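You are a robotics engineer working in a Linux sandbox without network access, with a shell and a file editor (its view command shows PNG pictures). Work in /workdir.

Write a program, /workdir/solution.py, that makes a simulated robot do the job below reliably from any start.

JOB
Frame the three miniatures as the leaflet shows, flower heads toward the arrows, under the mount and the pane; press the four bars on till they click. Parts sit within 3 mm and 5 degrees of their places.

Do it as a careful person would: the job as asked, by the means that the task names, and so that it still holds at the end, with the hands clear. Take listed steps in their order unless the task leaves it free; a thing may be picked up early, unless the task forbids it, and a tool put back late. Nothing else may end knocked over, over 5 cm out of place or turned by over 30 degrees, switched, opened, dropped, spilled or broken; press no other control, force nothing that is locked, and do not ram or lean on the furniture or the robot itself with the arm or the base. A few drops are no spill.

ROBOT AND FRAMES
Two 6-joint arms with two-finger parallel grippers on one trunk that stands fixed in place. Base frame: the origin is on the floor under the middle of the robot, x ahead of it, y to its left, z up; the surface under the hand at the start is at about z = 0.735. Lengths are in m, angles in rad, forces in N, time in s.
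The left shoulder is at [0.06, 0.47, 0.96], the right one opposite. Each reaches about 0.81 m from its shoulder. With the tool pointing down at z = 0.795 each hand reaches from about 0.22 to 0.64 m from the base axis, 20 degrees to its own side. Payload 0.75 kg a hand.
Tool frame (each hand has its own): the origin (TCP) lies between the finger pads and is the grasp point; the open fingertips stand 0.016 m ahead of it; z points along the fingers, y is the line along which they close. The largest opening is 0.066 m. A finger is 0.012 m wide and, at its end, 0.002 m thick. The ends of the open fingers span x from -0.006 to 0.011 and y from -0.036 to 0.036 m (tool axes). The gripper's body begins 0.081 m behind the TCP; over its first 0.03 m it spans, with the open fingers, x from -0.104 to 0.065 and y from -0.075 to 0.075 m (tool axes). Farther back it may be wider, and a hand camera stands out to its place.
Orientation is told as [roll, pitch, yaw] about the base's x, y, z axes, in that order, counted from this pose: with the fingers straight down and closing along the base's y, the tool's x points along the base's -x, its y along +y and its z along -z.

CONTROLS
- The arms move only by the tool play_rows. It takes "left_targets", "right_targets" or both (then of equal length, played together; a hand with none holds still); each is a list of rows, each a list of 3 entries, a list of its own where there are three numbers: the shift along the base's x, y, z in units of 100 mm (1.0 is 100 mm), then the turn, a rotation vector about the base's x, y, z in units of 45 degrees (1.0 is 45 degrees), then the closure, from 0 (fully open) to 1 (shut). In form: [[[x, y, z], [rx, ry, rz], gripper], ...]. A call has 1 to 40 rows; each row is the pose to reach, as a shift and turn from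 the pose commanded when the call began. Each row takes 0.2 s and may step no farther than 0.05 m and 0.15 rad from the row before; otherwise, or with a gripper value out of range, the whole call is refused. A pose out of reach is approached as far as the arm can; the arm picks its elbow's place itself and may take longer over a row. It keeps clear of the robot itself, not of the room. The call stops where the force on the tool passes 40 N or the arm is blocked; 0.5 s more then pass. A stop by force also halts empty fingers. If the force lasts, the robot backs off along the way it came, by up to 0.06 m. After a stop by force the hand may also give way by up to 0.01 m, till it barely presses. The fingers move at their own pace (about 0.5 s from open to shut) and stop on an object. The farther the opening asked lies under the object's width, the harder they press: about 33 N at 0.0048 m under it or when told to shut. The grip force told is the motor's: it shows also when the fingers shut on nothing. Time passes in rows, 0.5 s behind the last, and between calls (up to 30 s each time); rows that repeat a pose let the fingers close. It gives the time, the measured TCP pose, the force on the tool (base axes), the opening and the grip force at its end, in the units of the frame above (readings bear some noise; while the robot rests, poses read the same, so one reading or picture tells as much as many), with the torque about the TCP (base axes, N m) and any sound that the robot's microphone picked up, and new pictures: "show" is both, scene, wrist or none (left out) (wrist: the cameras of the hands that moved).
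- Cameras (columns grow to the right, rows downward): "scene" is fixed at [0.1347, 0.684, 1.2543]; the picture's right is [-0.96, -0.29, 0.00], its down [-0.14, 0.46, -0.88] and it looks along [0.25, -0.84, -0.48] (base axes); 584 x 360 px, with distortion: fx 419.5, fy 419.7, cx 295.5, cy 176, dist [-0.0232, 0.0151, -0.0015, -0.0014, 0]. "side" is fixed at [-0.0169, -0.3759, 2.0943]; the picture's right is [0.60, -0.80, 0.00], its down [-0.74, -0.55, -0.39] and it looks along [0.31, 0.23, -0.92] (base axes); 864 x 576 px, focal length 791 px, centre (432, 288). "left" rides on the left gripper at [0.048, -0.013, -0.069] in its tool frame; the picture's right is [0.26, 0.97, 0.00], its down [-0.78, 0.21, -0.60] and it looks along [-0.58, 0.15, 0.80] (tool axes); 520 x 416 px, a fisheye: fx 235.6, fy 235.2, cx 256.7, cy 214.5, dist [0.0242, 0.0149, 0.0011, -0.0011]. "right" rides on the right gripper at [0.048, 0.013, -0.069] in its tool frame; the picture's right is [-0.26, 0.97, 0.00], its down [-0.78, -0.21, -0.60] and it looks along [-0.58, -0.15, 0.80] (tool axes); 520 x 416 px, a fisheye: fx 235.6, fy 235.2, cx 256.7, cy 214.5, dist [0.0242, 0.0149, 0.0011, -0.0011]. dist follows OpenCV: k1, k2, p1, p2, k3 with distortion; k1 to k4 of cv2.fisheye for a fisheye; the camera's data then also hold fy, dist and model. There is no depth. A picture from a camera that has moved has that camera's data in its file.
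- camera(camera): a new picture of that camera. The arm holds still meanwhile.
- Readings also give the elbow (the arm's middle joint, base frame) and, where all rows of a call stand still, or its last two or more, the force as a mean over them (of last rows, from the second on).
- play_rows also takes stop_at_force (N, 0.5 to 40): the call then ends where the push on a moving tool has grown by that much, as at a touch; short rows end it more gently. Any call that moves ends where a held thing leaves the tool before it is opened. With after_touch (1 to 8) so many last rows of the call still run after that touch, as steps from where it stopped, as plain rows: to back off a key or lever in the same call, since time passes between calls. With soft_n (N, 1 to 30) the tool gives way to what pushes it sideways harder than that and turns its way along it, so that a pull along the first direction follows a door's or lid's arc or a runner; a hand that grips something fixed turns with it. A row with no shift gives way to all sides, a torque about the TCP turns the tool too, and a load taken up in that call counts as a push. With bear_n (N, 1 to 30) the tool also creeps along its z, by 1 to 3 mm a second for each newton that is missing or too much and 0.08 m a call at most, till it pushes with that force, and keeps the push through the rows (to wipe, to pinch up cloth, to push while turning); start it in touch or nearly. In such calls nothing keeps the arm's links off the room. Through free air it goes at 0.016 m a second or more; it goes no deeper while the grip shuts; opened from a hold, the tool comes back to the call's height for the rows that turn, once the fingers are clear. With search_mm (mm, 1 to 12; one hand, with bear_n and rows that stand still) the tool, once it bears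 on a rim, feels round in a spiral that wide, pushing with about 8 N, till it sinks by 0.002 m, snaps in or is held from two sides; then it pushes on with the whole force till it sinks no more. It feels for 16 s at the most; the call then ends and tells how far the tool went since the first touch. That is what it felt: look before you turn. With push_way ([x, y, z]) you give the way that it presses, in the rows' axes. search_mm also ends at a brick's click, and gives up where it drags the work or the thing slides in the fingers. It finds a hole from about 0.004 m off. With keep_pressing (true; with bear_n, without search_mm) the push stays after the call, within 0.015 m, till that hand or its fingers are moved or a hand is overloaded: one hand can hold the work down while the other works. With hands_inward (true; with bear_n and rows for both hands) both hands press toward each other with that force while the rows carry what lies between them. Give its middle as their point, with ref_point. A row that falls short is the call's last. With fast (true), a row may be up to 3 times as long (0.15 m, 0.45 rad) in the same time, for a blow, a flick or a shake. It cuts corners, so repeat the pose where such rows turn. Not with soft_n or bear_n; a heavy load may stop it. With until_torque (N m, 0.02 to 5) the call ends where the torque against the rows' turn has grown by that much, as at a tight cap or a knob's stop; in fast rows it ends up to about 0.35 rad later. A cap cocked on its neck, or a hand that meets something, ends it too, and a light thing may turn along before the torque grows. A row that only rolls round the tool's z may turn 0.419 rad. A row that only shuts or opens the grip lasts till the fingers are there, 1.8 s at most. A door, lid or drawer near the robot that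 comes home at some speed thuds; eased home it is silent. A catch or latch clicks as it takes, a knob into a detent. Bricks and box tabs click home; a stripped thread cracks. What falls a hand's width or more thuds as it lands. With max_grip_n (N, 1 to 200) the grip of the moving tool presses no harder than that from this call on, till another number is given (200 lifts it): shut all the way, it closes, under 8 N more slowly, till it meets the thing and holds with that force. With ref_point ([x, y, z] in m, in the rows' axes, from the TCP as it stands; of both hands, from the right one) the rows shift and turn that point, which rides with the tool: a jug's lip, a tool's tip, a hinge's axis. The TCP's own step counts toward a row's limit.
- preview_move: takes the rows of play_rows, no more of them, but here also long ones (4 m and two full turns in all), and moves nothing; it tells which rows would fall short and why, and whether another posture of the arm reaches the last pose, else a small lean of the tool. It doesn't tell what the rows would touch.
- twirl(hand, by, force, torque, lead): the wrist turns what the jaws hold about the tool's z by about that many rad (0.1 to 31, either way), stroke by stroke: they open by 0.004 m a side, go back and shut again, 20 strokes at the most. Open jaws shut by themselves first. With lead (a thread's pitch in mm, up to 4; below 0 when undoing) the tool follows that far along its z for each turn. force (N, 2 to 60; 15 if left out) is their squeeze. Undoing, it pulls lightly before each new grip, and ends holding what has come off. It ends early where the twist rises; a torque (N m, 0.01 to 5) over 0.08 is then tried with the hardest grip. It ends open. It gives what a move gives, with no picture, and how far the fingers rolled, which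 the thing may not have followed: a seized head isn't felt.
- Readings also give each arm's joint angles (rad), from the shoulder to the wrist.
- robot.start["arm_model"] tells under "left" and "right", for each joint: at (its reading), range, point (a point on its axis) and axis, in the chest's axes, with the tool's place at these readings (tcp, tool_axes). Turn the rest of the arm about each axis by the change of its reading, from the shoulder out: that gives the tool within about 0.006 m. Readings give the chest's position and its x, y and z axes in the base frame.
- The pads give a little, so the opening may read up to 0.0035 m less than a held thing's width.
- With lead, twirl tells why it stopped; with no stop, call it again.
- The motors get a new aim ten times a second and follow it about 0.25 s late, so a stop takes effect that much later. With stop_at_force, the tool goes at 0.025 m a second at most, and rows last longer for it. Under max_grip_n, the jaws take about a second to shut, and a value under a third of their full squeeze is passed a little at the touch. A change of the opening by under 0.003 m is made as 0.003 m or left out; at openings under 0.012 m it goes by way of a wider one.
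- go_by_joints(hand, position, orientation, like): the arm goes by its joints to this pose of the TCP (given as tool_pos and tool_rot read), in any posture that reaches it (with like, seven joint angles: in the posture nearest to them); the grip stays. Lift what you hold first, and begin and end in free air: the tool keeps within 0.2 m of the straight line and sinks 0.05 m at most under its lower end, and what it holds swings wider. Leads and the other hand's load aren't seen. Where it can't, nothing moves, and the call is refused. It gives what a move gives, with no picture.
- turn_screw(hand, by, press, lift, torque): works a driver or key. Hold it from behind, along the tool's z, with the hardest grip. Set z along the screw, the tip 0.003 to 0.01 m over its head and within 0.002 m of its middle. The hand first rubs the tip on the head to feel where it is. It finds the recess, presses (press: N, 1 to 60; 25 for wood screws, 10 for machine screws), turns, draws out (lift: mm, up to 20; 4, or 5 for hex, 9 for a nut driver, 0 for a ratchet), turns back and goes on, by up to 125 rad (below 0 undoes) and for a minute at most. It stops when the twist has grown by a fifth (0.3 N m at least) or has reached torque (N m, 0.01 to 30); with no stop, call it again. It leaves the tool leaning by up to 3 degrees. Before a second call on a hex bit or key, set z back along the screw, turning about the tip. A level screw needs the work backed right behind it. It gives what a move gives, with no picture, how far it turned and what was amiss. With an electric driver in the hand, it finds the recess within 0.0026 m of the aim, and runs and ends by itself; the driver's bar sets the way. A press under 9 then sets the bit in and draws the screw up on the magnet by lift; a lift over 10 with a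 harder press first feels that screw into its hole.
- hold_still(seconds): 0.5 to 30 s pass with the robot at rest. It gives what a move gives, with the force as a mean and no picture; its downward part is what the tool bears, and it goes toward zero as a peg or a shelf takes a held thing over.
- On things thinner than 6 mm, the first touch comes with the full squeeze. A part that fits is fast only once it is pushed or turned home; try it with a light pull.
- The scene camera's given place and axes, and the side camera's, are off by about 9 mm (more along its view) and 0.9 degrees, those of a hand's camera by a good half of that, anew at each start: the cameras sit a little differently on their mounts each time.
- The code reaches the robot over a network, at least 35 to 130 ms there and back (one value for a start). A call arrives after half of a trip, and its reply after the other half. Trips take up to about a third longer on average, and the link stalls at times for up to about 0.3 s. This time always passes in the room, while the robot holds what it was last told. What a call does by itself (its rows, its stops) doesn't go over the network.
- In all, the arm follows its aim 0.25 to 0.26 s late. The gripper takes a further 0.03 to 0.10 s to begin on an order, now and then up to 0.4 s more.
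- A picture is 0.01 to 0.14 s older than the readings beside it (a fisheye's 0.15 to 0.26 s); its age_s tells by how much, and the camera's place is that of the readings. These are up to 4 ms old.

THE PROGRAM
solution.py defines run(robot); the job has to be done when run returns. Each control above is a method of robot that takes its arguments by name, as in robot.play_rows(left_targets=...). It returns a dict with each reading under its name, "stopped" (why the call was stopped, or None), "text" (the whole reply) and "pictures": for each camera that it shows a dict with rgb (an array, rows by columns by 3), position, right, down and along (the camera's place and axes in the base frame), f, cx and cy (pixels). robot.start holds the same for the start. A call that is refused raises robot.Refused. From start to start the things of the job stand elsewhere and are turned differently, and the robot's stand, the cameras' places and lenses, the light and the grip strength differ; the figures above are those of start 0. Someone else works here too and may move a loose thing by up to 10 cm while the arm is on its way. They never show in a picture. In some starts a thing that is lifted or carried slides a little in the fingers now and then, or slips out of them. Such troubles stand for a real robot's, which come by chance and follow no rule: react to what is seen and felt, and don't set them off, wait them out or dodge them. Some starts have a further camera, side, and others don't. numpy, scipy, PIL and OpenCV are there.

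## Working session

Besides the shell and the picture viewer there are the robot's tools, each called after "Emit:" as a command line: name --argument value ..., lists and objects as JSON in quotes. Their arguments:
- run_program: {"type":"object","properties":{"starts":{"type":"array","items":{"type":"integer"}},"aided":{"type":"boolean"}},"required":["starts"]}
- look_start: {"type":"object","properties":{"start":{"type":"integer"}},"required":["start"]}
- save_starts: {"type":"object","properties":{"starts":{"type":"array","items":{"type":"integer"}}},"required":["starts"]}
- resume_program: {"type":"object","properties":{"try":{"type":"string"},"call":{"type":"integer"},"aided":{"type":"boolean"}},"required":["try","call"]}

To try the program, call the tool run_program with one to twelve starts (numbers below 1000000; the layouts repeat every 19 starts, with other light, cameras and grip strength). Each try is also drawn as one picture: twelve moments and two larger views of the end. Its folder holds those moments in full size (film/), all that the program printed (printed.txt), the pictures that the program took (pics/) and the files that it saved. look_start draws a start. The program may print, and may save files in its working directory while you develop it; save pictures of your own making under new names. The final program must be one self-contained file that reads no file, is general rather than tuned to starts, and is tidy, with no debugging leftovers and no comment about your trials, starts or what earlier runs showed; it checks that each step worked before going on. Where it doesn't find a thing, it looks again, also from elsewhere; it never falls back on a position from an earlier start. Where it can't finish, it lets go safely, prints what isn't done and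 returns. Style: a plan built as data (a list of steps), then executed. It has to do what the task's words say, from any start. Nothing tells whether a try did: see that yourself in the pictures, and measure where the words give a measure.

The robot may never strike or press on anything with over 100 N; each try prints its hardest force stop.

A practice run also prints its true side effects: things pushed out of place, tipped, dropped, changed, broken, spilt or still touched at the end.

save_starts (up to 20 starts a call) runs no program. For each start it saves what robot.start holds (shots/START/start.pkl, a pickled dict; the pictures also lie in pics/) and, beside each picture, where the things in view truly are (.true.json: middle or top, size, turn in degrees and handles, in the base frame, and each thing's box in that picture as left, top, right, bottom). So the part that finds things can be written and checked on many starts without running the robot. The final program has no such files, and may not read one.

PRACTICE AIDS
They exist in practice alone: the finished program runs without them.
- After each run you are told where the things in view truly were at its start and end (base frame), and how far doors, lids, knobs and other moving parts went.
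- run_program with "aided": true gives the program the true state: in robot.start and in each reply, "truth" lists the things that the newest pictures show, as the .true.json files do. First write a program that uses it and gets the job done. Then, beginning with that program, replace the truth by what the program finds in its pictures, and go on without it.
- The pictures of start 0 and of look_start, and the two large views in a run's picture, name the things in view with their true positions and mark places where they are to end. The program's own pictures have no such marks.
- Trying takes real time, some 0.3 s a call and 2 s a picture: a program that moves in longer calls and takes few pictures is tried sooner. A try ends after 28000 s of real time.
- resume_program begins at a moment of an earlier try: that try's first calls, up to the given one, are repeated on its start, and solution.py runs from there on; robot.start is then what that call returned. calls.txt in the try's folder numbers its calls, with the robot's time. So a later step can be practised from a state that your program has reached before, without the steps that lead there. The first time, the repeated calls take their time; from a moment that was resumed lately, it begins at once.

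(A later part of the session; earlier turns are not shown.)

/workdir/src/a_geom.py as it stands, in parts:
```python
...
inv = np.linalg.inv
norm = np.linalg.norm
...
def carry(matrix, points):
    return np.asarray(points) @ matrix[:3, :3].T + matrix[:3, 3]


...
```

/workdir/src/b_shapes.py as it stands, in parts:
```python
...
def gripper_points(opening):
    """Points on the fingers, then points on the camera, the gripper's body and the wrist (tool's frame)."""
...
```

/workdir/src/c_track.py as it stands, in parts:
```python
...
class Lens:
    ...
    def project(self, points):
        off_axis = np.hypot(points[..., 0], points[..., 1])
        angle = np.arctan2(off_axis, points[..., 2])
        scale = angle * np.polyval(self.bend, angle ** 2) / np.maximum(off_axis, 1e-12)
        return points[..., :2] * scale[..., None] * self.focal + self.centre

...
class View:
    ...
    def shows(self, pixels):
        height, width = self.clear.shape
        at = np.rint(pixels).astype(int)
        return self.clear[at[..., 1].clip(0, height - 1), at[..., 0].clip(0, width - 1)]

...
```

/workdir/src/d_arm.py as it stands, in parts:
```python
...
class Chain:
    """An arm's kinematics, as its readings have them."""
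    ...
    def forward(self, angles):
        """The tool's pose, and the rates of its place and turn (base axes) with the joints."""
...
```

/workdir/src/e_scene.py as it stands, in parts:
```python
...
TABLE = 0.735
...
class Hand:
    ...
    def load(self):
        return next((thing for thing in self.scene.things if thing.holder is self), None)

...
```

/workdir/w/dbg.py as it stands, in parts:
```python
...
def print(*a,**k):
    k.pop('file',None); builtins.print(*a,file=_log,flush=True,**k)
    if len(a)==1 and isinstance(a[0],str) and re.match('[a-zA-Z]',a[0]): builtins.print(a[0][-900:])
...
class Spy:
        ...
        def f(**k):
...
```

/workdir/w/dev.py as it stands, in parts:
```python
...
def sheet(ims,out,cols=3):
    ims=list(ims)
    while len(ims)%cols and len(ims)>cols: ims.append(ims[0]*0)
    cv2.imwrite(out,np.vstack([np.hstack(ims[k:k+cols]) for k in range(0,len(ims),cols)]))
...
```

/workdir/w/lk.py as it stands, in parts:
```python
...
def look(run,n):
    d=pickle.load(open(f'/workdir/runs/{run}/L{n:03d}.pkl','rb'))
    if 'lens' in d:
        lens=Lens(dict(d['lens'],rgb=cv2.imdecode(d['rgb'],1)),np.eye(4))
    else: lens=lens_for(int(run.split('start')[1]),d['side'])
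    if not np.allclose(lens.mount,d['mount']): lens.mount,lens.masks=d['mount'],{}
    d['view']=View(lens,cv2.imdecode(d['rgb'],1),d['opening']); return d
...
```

View /workdir/runs/026_start124/film.png

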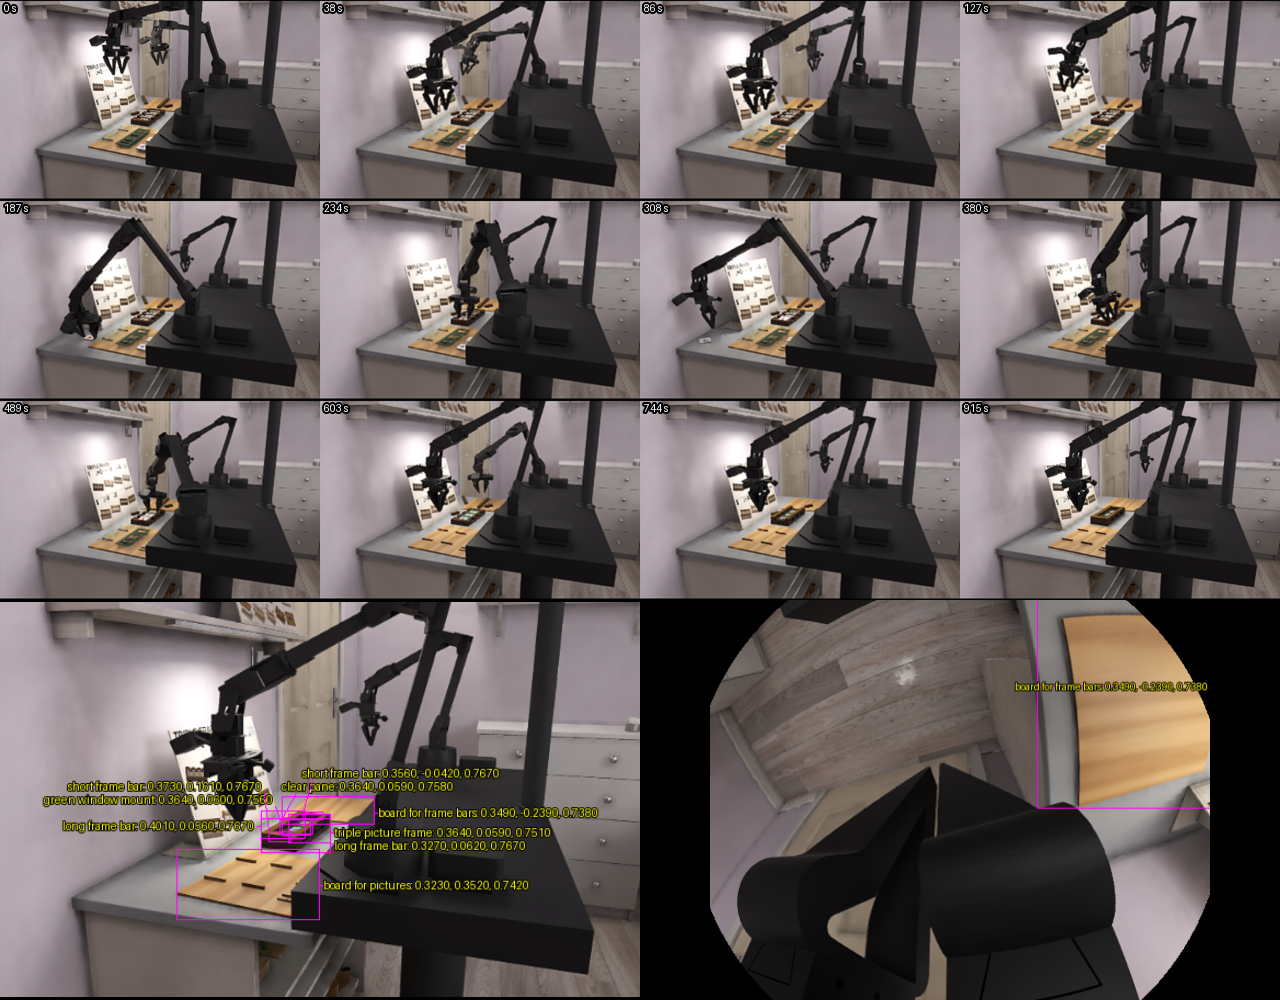

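```bash
cd /workdir; export OMP_NUM_THREADS=1; grep -n "def gripper_points" -A22 src/b_shapes.py; grep -n "def leaflet_shape" -A22 src/b_shapes.py; grep -n "def table_shape" -A8 src/b_shapes.py; cat w/lk.py | head -20; cd w; python3 - <<'E'
from lk import *
st=pickle.load(open('/workdir/shots/10/start.pkl','rb')); ch=Chain(st,'left')
for q in ([-0.038,0.666,1.381,0.106,1.19,0.708],[-0.02,0.689,1.352,0.108,1.185,0.821]):
    T=ch.forward(np.array(q))[0]; P=carry(T,np.vstack(gripper_points(.054))); print(T.round(3),P[:,0].max(),P[P[:,0].argmax()])
d=look('026_start124',45); print(d['things']['leaflet'][0].round(3), d['tool'].round(3))
E
grep -n "^ L4[0-9]" ../runs/026_start124/log.txt | cut -c1-40
```

```text
267:def gripper_points(opening):
268-    """Points on the fingers, then points on the camera, the gripper's body and the wrist (tool's frame)."""
269-    fingers = [(x, side * (opening / MM / 2 + y), 16 - up)
270-               for up in (0, 3, 6, 9, 12, 16, 22, 30, 40, 52) for side in (-1, 1)
271-               for x in np.linspace(-1.3 - 0.36 * up, 8.9 + 0.18 * up, 3) for y in (0.1 * up, 2 + 0.46 * up)]
272-    body = [*itertools.product((30, 68), (-33, 0, 33), (-55, -81)),
273-            *itertools.product((-104, -50, 0, 65), (-75, -25, 25, 75), (-81,)),
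274-            *itertools.product((-104, 65), (-75, 75), (-130,)), *itertools.product((-50, 50), (-50, 50), (-230,))]
275-    return np.array(fingers) * MM, np.array(body) * MM
174:def leaflet_shape(u=210.0, v=305.0):
175-    """The leaflet's sheet with its drawing from above: u runs to the right and v up from the middle of its foot."""
176-    shape = Shape()
177-    shape.box(-u, u, 0, v, -60, 0)
178-    shape.rim(-u, u, 2, v / 2, 0, BRIGHT, step=6, sides="uUv")
179-    shape.rim(105.6, 197, 46.8, 86.2, 0, DARK)
180-    return shape.done()
181-
182-
183-def miniature_shape(inlaid=False, half=21.0, top=6.0):
184-    """A miniature on its own, or in its pocket, where it is too loose to tell the frame's place."""
185-    shape = Shape()
186-    shape.box(-half, half, -half, half, 0, top)
187-    if not inlaid:
188-        shape.rim(-half, half, -half, half, top, BRIGHT, BRIGHT, step=1.5)
189-    return shape.done()
190-
191-
192-def mount_shape(inlaid=False, u=95.0, v=30.0, top=2.0, window=19.0, pitch=60.0):
193-    """The mount before any ground, or inlaid, when its windows show the white miniatures."""
194-    shape = Shape(firm=0.4 if inlaid else 0.2)
195-    if not inlaid:
196-        shape.rim(-u, u, -v, v, top, GREENER, BRIGHT, top)
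140:def table_shape():
141-    shape = Shape(plain=True)
142-    shape.box(0, 1000, -1000, 1000, -20, 0)
143-    return shape.done()
144-
145-
146-def trunk_shape():
147-    """The robot's own platform and the columns of its arms, in the base frame."""
148-    shape = Shape(plain=True)
from dev import *
_L={}
def lens_for(start,side):
    if (start,side) not in _L:
        st=pickle.load(open(f'/workdir/shots/{start}/start.pkl','rb'))
        _L[start,side]=Lens(st['pictures'][side],toolpose(st,side))
    return _L[start,side]
def look(run,n):
    d=pickle.load(open(f'/workdir/runs/{run}/L{n:03d}.pkl','rb'))
    if 'lens' in d:
        lens=Lens(dict(d['lens'],rgb=cv2.imdecode(d['rgb'],1)),np.eye(4))
    else: lens=lens_for(int(run.split('start')[1]),d['side'])
    if not np.allclose(lens.mount,d['mount']): lens.mount,lens.masks=d['mount'],{}
    d['view']=View(lens,cv2.imdecode(d['rgb'],1),d['opening']); return d
def allthings(kit): return {t.name:t for t in [kit.table,kit.trunk,kit.frame,kit.leaflet,*kit.boards,*kit.parts]}
def hiders(d,T,name): return [(T[n].shape,inv(d['camera'])@p) for n,(p,h) in d['things'].items() if n!=name and not(T[n].shape.glassy or T[n].shape.plain)]
[[-0.7  -0.71 -0.09  0.54]
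 [-0.7   0.7  -0.1   0.47]
 [ 0.13 -0.01 -0.99  0.82]
 [ 0.    0.    0.    1.  ]] 0.6783301226688278 [0.68 0.5  0.94]
[[-0.63 -0.78 -0.08  0.55]
 [-0.77  0.63 -0.1   0.46]
 [ 0.13 -0.   -0.99  0.82]
 [ 0.    0.    0.    1.  ]] 0.6820350800839949 [0.68 0.51 0.94]
[[-0.01  0.24 -0.97  0.49]
 [-1.   -0.    0.01  0.09]
 [ 0.    0.97  0.24  0.74]
 [ 0.    0.    0.    1.  ]] [[-0.98  0.1  -0.17  0.25]
 [ 0.1   0.99  0.02  0.44]
 [ 0.18  0.   -0.98  0.76]
 [ 0.    0.    0.    1.  ]]
88: L40 t=253 c129 n0 purpl:57/1.00
90: L41 t=256 c133 n0 purpl:78/1.00
92: L42 t=258 c136 n1 purpl:90/1.00
94: L43 t=261 c139 n2 purpl:95/1.00
96: L44 t=261 c140 n0 purpl:96/1.00
98: L45 t=263 c142 n0 purpl:70/0.99
100: L46 t=264 c144 n0 purpl=:71/0.99
103: L47 t=291 c148 n0 purpl=:58/0.81
105: L48 t=294 c152 n0 purpl=:62/0.87
107: L49 t=296 c156 n1 purpl=:66/0.93
```

```bash
cd /workdir/w; export OMP_NUM_THREADS=1; cat > wl.py <<'E'
from lk import *
ims=[]
for run,n in(('026_start124',49),('026_start122',95),('026_start130',3),('026_start117',3),('026_start116',3),('026_start125',3)):
    best=None
    for k in range(4,120):
        d=pickle.load(open(f'/workdir/runs/{run}/L{k:03d}.pkl','rb')); c=d['camera']; f=d['things']['leaflet'][0][:3,3] if 'leaflet' in d['things'] else None
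        if f is None or k<15: continue
        p=np.array([f[0]+.17,c[1,3],TABLE]); s=norm(p-c[:3,3])+(abs(c[1,3]-f[1])<.25)
        if best is None or s<best[0]: best=(s,k)
    d=look(run,best[1]); v=d['view']; f=d['things']['leaflet'][0][:3,3]
    im=cv2.resize((255*(v.rgb[...,::-1]/255)**.7).astype(np.uint8),None,fx=1.2,fy=1.2)
    for dx,col in((.14,(0,0,255)),(.16,(0,255,0)),(.18,(255,0,0)),(.2,(0,255,255))):
        P=np.array([(f[0]+dx,y,TABLE) for y in np.arange(-.7,.7,.02)]); px=v.project(carry(inv(d['camera']),P))
        for q in px[v.shows(px)]: cv2.circle(im,tuple(np.rint(q*1.2).astype(int)),1,col,-1)
    cv2.putText(im,'%s L%d foot %.3f'%(run,best[1],f[0]),(5,15),0,.5,(0,255,255)); ims.append(im)
sheet(ims,'a.png',3)
E
python3 wl.py
```

```text
(no output)
```

View /workdir/w/a.png

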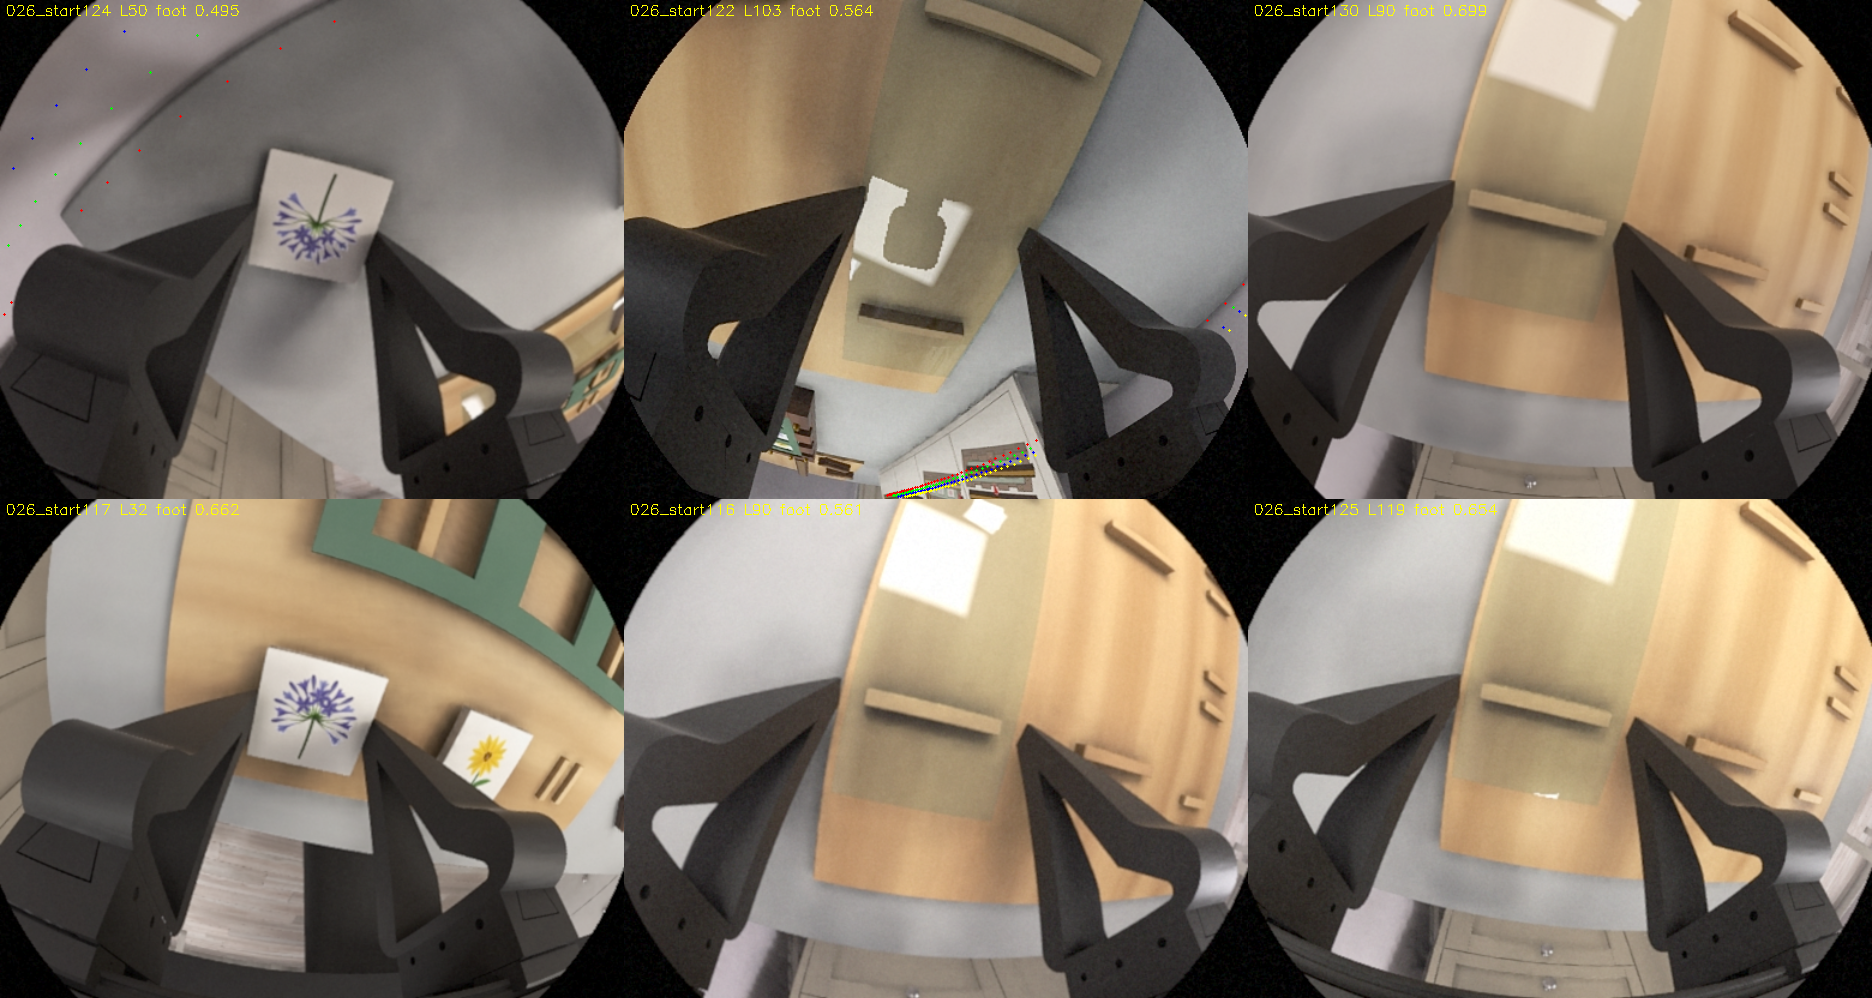

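```bash
cd /workdir; wc -l src/*.py; cat w/mk.sh; cat src/a_geom.py src/b_shapes.py
```

```text
   114 src/a_geom.py
   275 src/b_shapes.py
   285 src/c_track.py
   144 src/d_arm.py
   268 src/e_scene.py
   248 src/f_things.py
    82 src/g_move.py
   206 src/h_plan.py
   282 src/i_skills.py
   271 src/j_job.py
  2175 total
#!/bin/bash
# mk.sh test.py : solution.py = sources + test
cd /workdir; python3 - "$@" <<'P'
import sys,glob,re
s='\n\n\n'.join(open(f).read().strip() for f in sorted(glob.glob('src/[a-y]_*.py'))+sys.argv[1:])+'\n'
open('solution.py','w').write(re.sub(r'\n{4,}','\n\n\n',s))
P
python3 -c "import ast;ast.parse(open('/workdir/solution.py').read())"
import copy
import itertools
from contextlib import suppress
from dataclasses import dataclass, replace
from functools import partial
from typing import Callable

import cv2
import numpy as np
from scipy.linalg import block_diag
from scipy.ndimage import gaussian_filter1d
from scipy.spatial import ConvexHull
from scipy.spatial.transform import Rotation

MM = 1e-3
DEG = np.pi / 180
X_AXIS, Y_AXIS, Z_AXIS = np.eye(3)
inv = np.linalg.inv
norm = np.linalg.norm


# ---------------------------------------------------------------- rigid motions

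def turn(vector):
    return cv2.Rodrigues(np.asarray(vector, float))[0]


def turn_of(matrix):
    return Rotation.from_matrix(matrix[:3, :3]).as_rotvec()


def pose(place=(0, 0, 0), axes=None):
    matrix = np.eye(4)
    matrix[:3, 3] = place
    if axes is not None:
        matrix[:3, :3] = axes
    return matrix


def flat(x, y, z, yaw=0.0):
    return pose((x, y, z), turn(Z_AXIS * yaw))


def yaw_of(matrix):
    return np.arctan2(matrix[1, 0], matrix[0, 0])


def wrapped(angle):
    return (angle + np.pi) % (2 * np.pi) - np.pi


def motion(six):
    """The pose made of a shift and a rotation vector."""
    return pose(six[:3], turn(six[3:]))


def six_of(matrix):
    return np.r_[matrix[:3, 3], turn_of(matrix)]


def carry(matrix, points):
    return np.asarray(points) @ matrix[:3, :3].T + matrix[:3, 3]


def carry_all(matrices, points):
    """The points as they lie at each of some poses."""
    return points @ matrices[..., :3, :3].swapaxes(-1, -2) + matrices[..., None, :3, 3]


def lattice(*ranges):
    return np.stack(np.meshgrid(*ranges, indexing="ij"), -1)


def unit(vectors):
    vectors = np.asarray(vectors, float)
    return vectors / np.maximum(norm(vectors, axis=-1, keepdims=True), 1e-12)


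def squared_up(axes):
    left, _, right = np.linalg.svd(axes)
    return left @ right


def adjoint(matrix):
    axes = matrix[:3, :3]
    return np.block([[axes, np.cross(matrix[:3, 3], axes.T).T], [np.zeros((3, 3)), axes]])


def spread(shift_mm, turn_deg, about=None):
    """Covariance of a small motion, given along the axes of the pose `about`."""
    sigma = np.r_[np.ones(3) * shift_mm * MM, np.ones(3) * turn_deg * DEG]
    change = np.eye(6) if about is None else adjoint(about)
    return change @ np.diag(sigma ** 2) @ change.T


def fade(doubt, slot, kept, fresh):
    """Lets the covariance of some of a Kalman filter's values fade toward a fresh one."""
    doubt[slot] *= kept
    doubt[:, slot] *= kept
    doubt[slot, slot] += (1 - kept ** 2) * fresh


def raised(matrix, height):
    return pose(Z_AXIS * height) @ matrix


def gap(start, end):
    """The shift and the rotation vector, both in base axes, from one pose to another."""
    return np.r_[end[:3, 3] - start[:3, 3], turn_of(end[:3, :3] @ start[:3, :3].T)]


def moved(start, step):
    return pose(start[:3, 3] + step[:3], turn(step[3:]) @ start[:3, :3])

# ---------------------------------------------------------------- shapes of the things

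BRIGHT = unit([1, 1, 1])
DARK = -BRIGHT
WOODEN = unit([1, 0.2, -1])
BROWN = unit([-0.1, -1, -1])
GREENER = unit([-1, 0.95, 0])
TINTED = unit([-1, 0.7, 0.3])
GOLDEN = unit([1, 0.8, -0.6])
GILT_END = unit([0.25, 0.5, -1])
UNSEEN = np.zeros(3)
PANE_TINT = np.array([-0.18, -0.1, -0.08], np.float32)
FLOWER_HUES = {"pink": unit([0.4, -0.45, 0.05]), "purple": unit([-0.1, -0.2, 0.3]), "yellow": unit([0.6, 0.3, -0.9])}


class Shape:
    """Edge samples and solid boxes of a rigid thing. Built in mm, kept in m.

    Each sample lies on the rim of a face. It has the colour step onto that face for the case that
    the rim is an outline, and for the case that the wall below the rim is in sight. `firm` is the
    size of a clear step, in the logarithm of the colours, and the steps are kept divided by it.
    """

    def __init__(self, firm=0.3, glassy=False, plain=False):
        self.samples, self.boxes = [], []
        self.firm, self.glassy, self.plain = firm, glassy, plain

    def edge(self, start, end, outward, outline, crease=None, drop=0.0, step=3.0, face=Z_AXIS):
        start, end = np.array(start, float), np.array(end, float)
        length = norm(end - start)
        trim = min(1.5, length / 4)
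        count = max(1, round((length - 2 * trim) / step))
        crease = outline if crease is None else crease
        along = (end - start) / length
        for at in trim + (np.arange(count) + 0.5) * (length - 2 * trim) / count:
            self.samples.append(np.r_[(start + at * along) * MM, along, outward, face, outline / self.firm,
                                      crease / self.firm, drop * MM, length / count * MM])

    def rim(self, u0, u1, v0, v1, z, outline, crease=None, drop=0.0, step=3.0, hole=False, sides="uUvV"):
        """The chosen sides of a level rectangle, or of a rectangular hole."""
        lines = {"u": ((u0, v0), (u0, v1), -X_AXIS), "U": ((u1, v0), (u1, v1), X_AXIS),
                 "v": ((u0, v0), (u1, v0), -Y_AXIS), "V": ((u0, v1), (u1, v1), Y_AXIS)}
        for side in sides:
            start, end, outward = lines[side]
            self.edge((*start, z), (*end, z), -outward if hole else outward, outline, crease, drop, step)

    def box(self, u0, u1, v0, v1, z0, z1):
        self.boxes.append(np.array([[u0, v0, z0], [u1, v1, z1]]) * MM)

    def done(self):
        self.samples = np.array(self.samples).reshape(-1, 20)
        self.points, self.along, self.outward, self.face, self.outline, self.crease = (
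            self.samples[:, k:k + 3] for k in range(0, 18, 3))
        self.drop, self.spacing = self.samples[:, 18], self.samples[:, 19]
        self.boxes = np.array(self.boxes).reshape(-1, 2, 3)
        self.size = np.abs(self.points).max(0, initial=0)
        self.corners = self.size * np.array(list(itertools.product((-1, 1), (-1, 1), (0,))))
        extents = np.vstack([self.points, *self.boxes])
        self.hull = np.array(list(itertools.product(*zip(extents.min(0), extents.max(0)))))
        return self

    def topped(self, other, at):
        """This shape with another one lying squarely on it: less the edges that are then covered."""
        upper = other.samples.copy()
        upper[:, :12] = (upper[:, :12].reshape(-1, 3) @ at[:3, :3].T).reshape(-1, 12)
        upper[:, :3] += at[:3, 3]
        boxes = np.sort(carry(at, other.boxes), 1)
        beyond = np.maximum(boxes[:, 0] - self.points[:, None], self.points[:, None] - boxes[:, 1])[..., :2]
        covered = (beyond < MM).all(2).any(1) & (self.points[:, 2] < boxes[:, 1, 2].max())
        shape = Shape()
        shape.samples, shape.boxes = np.vstack([self.samples[~covered], upper]), np.vstack([self.boxes, boxes])
        return shape.done()

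    def likeness(self, rise, contrast):
        """How well colour steps agree with those of edges: about 1 where they do."""
        if self.glassy:
            off = rise - PANE_TINT
            return 1.4 * np.exp(-(off * off) @ np.full(3, 1 / 0.13 ** 2, np.float32)) * contrast.any(-1)
        contrast = contrast.astype(np.float32)
        return np.tanh(rise @ contrast if contrast.ndim == 1 else (rise * contrast).sum(1))

    def distance(self, points):
        """How far each point lies outside the boxes."""
        beyond = np.maximum(self.boxes[:, 0] - points[:, None], points[:, None] - self.boxes[:, 1])
        return (norm(np.maximum(beyond, 0), axis=2) + np.minimum(beyond.max(2), 0)).min(1, initial=1.0)

    def hides(self, eye, points, grow):
        """Which points lie behind the boxes (grown by a margin), seen from the eye."""
        way = points - eye
        way = np.where(np.abs(way) < 1e-9, 1e-9, way)[:, None]
        low, high = (self.boxes[:, 0] - grow - eye) / way, (self.boxes[:, 1] + grow - eye) / way
        enter, leave = np.minimum(low, high).max(2), np.maximum(low, high).min(2)
        return ((enter < leave) & (enter < 1) & (leave > 0)).any(1)


def frame_shape(length=112.35, width=47.15, wall=25.0, floor=13.8, spacer=19.4, rebate_u=96.0, rebate_v=31.0,
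                pitch=60.0, notch=13.2, pocket=21.9, label=19.9, label_z=14.0, arrow=12.35, base=1.7, tip=16.05):
    """The frame: u runs to the right, v toward the arrows' tips, z up from the table."""
    shape = Shape(firm=0.8)
    shape.box(-length, length, -width, width, 0, floor)
    middles = (-pitch, 0, pitch)
    cuts = [-length] + [middle + side * notch for middle in middles for side in (-1, 1)] + [length]
    for side, outer, inner in ((-1, "v", "V"), (1, "V", "v")):
        v0, v1 = sorted((side * rebate_v, side * width))
        for u0, u1 in zip(cuts[::2], cuts[1::2]):
            shape.box(u0, u1, v0, v1, floor, wall)
            shape.rim(u0, u1, v0, v1, wall, DARK, BRIGHT, wall, sides=outer)
            shape.rim(max(u0, -rebate_u), min(u1, rebate_u), v0, v1, wall, DARK, BRIGHT, wall - spacer, sides=inner)
            shape.rim(u0, u1, v0, v1, wall, UNSEEN, BRIGHT, wall - floor,
                      sides="u" * (u0 > -length) + "U" * (u1 < length))
        v0, v1 = sorted((side * pocket, side * rebate_v))
        for middle in middles:
            shape.rim(middle - notch, middle + notch, -width, width, floor, DARK, BRIGHT, floor, sides=outer)
            for way, free in ((-1, "U"), (1, "u")):
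                u0, u1 = sorted((middle + way * notch, middle + way * pocket))
                shape.box(u0, u1, v0, v1, floor, spacer)
                shape.rim(u0, u1, v0, v1, spacer, BRIGHT, BRIGHT, spacer - floor, sides=free)
                shape.rim(u0, u1, v0, v1, spacer, UNSEEN, BRIGHT, spacer - floor, sides=inner)
    for side, outer, inner in ((-1, "u", "U"), (1, "U", "u")):
        u0, u1 = sorted((side * rebate_u, side * length))
        shape.box(u0, u1, -rebate_v, rebate_v, floor, wall)
        shape.rim(u0, u1, -width, width, wall, DARK, BRIGHT, wall, sides=outer)
        shape.rim(u0, u1, -rebate_v, rebate_v, wall, DARK, BRIGHT, wall - spacer, sides=inner)
    cuts = [-rebate_u] + [middle + side * pocket for middle in middles for side in (-1, 1)] + [rebate_u]
    for u0, u1 in zip(cuts[::2], cuts[1::2]):
        shape.box(u0, u1, -rebate_v, rebate_v, floor, spacer)
        shape.rim(u0, u1, -pocket, pocket, spacer, UNSEEN, BRIGHT, spacer - floor,
                  sides="u" * (u0 > -rebate_u) + "U" * (u1 < rebate_u))
    for middle in middles:
        shape.rim(middle - label, middle + label, -label, label, label_z, BRIGHT)
        corners = np.array([(middle - arrow, base, label_z), (middle + arrow, base, label_z), (middle, tip, label_z)])
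        for start, end in zip(corners, np.roll(corners, -1, 0)):
            shape.edge(start, end, unit(np.cross(end - start, Z_AXIS)), DARK, step=2)
    for u, v in itertools.product((-1, 1), repeat=2):
        for pin_u, pin_v in ((85 * u, 37 * v), (102 * u, 15 * v)):
            shape.box(pin_u - 3, pin_u + 3, pin_v - 3, pin_v + 3, wall, wall + 6)
    return shape.done()


def table_shape():
    shape = Shape(plain=True)
    shape.box(0, 1000, -1000, 1000, -20, 0)
    return shape.done()


def trunk_shape():
    """The robot's own platform and the columns of its arms, in the base frame."""
    shape = Shape(plain=True)
    shape.box(0, 176, -800, 800, 0, 817)
    for side in (-470, 470):
        shape.box(0, 167, side - 112, side + 112, 0, 1100)
    return shape.done()


def board_shape(u=140.0, v=125.0, top=6.0, stands=False):
    """A board, bare or with the stands for the miniatures (toward -v) and the rails for the sheets."""
    shape = Shape(firm=0.25, plain=True)
    shape.box(-u, u, -v, v, 0, top)
    shape.rim(-u, u, -v, v, top, WOODEN, WOODEN, top, step=6)
    if stands:
        for middle in (-80, 0, 80):
            shape.box(middle - 12, middle + 12, -98, -72, top, 11)
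        for rail_u, rail_v in itertools.product((-60, 60), (0, 90)):
            shape.box(rail_u - 3, rail_u + 3, rail_v - 25, rail_v + 25, top, 14)
    return shape.done()


MINIATURE_STANDS = [flat(u * MM, -85 * MM, 11 * MM, yaw) for u in (-80, 0, 80) for yaw in np.arange(8) * 45 * DEG]
SHEET_STANDS = [flat(u * MM, v * MM, z * MM, yaw) for v, z, shift in ((-85, 11, 40), (0, 14, 25), (90, 14, 25))
                for u in (-shift, 0, shift) for yaw in (0, np.pi)]
DRAWN_WINDOWS = np.array([(u, 66.5, 0) for u in (125.5, 151.5, 177.5)]) * MM


def leaflet_shape(u=210.0, v=305.0):
    """The leaflet's sheet with its drawing from above: u runs to the right and v up from the middle of its foot."""
    shape = Shape()
    shape.box(-u, u, 0, v, -60, 0)
    shape.rim(-u, u, 2, v / 2, 0, BRIGHT, step=6, sides="uUv")
    shape.rim(105.6, 197, 46.8, 86.2, 0, DARK)
    return shape.done()


def miniature_shape(inlaid=False, half=21.0, top=6.0):
    """A miniature on its own, or in its pocket, where it is too loose to tell the frame's place."""
    shape = Shape()
    shape.box(-half, half, -half, half, 0, top)
    if not inlaid:
        shape.rim(-half, half, -half, half, top, BRIGHT, BRIGHT, step=1.5)
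    return shape.done()


def mount_shape(inlaid=False, u=95.0, v=30.0, top=2.0, window=19.0, pitch=60.0):
    """The mount before any ground, or inlaid, when its windows show the white miniatures."""
    shape = Shape(firm=0.4 if inlaid else 0.2)
    if not inlaid:
        shape.rim(-u, u, -v, v, top, GREENER, BRIGHT, top)
    for middle in (-pitch, 0, pitch):
        for rim in ((top, DARK, UNSEEN), (0, UNSEEN, DARK)) if inlaid else ((top, GREENER, BRIGHT, top),):
            shape.rim(middle - window, middle + window, -window, window, *rim, hole=True, step=2)
    cuts = [-u] + [middle + side * window for middle in (-pitch, 0, pitch) for side in (-1, 1)]
    for u0, u1 in zip(cuts[::2], cuts[1::2] + [u]):
        shape.box(u0, u1, -window, window, 0, top)
    shape.box(-u, u, -v, -window, 0, top)
    shape.box(-u, u, window, v, 0, top)
    return shape.done()


def pane_shape(u=95.0, v=30.0, top=2.0):
    shape = Shape(glassy=True)
    shape.box(-u, u, -v, v, 0, top)
    shape.rim(-u, u, -v, v, top, TINTED, UNSEEN, step=2)
    shape.rim(-u, u, -v, v, 0, UNSEEN, TINTED, step=2)
    return shape.done()


def bar_shape(u, inlaid=False, v=10.2, body=12.6, top=13.2, gold=6.4):
    """A bar before a light ground, or before the frame, where only its gilt strip stands out."""
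    shape, step = Shape(firm=0.55), 3 if u > 50 else 2
    shape.box(-u, u, -v, v, 0, body)
    shape.rim(-u, u, -gold, gold, top, GOLDEN, sides="vV", step=step)
    shape.rim(-u, u, -gold, gold, top, GILT_END, sides="uU", step=1.5)
    if not inlaid:
        shape.rim(-u, u, -v, v, 0, UNSEEN, DARK, sides="vV", step=step)
        shape.rim(-u, u, -v, v, 0, UNSEEN, DARK, sides="uU", step=1.5)
        shape.rim(-u, u, -v, v, body, DARK, BRIGHT, body, sides="vV", step=step)
    return shape.done()


def fallen_bar_shape(u, v, top):
    shape, step = Shape(firm=0.55), 3 if u > 50 else 2
    shape.box(-u, u, -v, v, 0, top)
    for sides, spacing in (("vV", step), ("uU", 1.5)):
        shape.rim(-u, u, -v, v, 0, UNSEEN, BROWN, sides=sides, step=spacing)
        shape.rim(-u, u, -v, v, top, BROWN, UNSEEN, sides=sides, step=spacing)
    return shape.done()


def fallen_bar_sketch(u, v=11.0, middle=8.0):
    """About the outline of a fallen bar from any side."""
    shape = Shape()
    shape.rim(-u, u, -v, v, middle, BROWN, sides="vV")
    shape.rim(-u, u, -v, v, middle, BROWN, sides="uU", step=1.2)
    return shape.done()


FINGERTIPS = np.array([3.8, 0.0, 16.0]) * MM
FINGER_SOLIDS = [np.array(corners) * MM for corners in (
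    [(8.9, 0.2, 16), (-1.3, 0, 16), (18.4, 25.7, -36), (18.4, 5.2, -36), (-37.6, 10, -84), (-37.6, 28, -84)],
    [(x, y, z) for x, z in ((26.7, -45.2), (21.3, -39.9), (14, -39.9), (26.7, -52.7), (-37.6, -84)) for y in (8.2, 28)],
    [(x, y, z) for x, z in ((18, -49), (26, -81), (-37, -81)) for y in (12, 28)])]
PALM_SOLID = np.array(list(itertools.product((-60, 40), (-75, 75), (-78.3, -120)))) * MM


def fingers_shape(opening):
    """The outlines of both fingers as the hand's camera sees them, in the tool's frame."""
    shape = Shape()
    facing = unit([0.5, 0, -0.8])
    for side in (-1, 1):
        near, far, back, belly = (np.array([x, side * (opening / MM / 2 + y), z]) for x, y, z in (
            (8.9, 0.2, 16), (-1.3, 0, 16), (14.9, 16.3, -16.8), (-19.8, 5.1, -35)))
        shape.edge(near, back, unit([0.3, side, 0.4]), DARK, step=1.7, face=facing)
        shape.edge(far, belly, unit([-0.3, -side, 0]), DARK, step=1.7, face=facing)
        shape.edge(near, far, -side * Y_AXIS, DARK, step=1.5, face=facing)
    return shape.done()


def gripper_points(opening):
    """Points on the fingers, then points on the camera, the gripper's body and the wrist (tool's frame)."""
    fingers = [(x, side * (opening / MM / 2 + y), 16 - up)
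               for up in (0, 3, 6, 9, 12, 16, 22, 30, 40, 52) for side in (-1, 1)
               for x in np.linspace(-1.3 - 0.36 * up, 8.9 + 0.18 * up, 3) for y in (0.1 * up, 2 + 0.46 * up)]
    body = [*itertools.product((30, 68), (-33, 0, 33), (-55, -81)),
            *itertools.product((-104, -50, 0, 65), (-75, -25, 25, 75), (-81,)),
            *itertools.product((-104, 65), (-75, 75), (-130,)), *itertools.product((-50, 50), (-50, 50), (-230,))]
    return np.array(fingers) * MM, np.array(body) * MM
```

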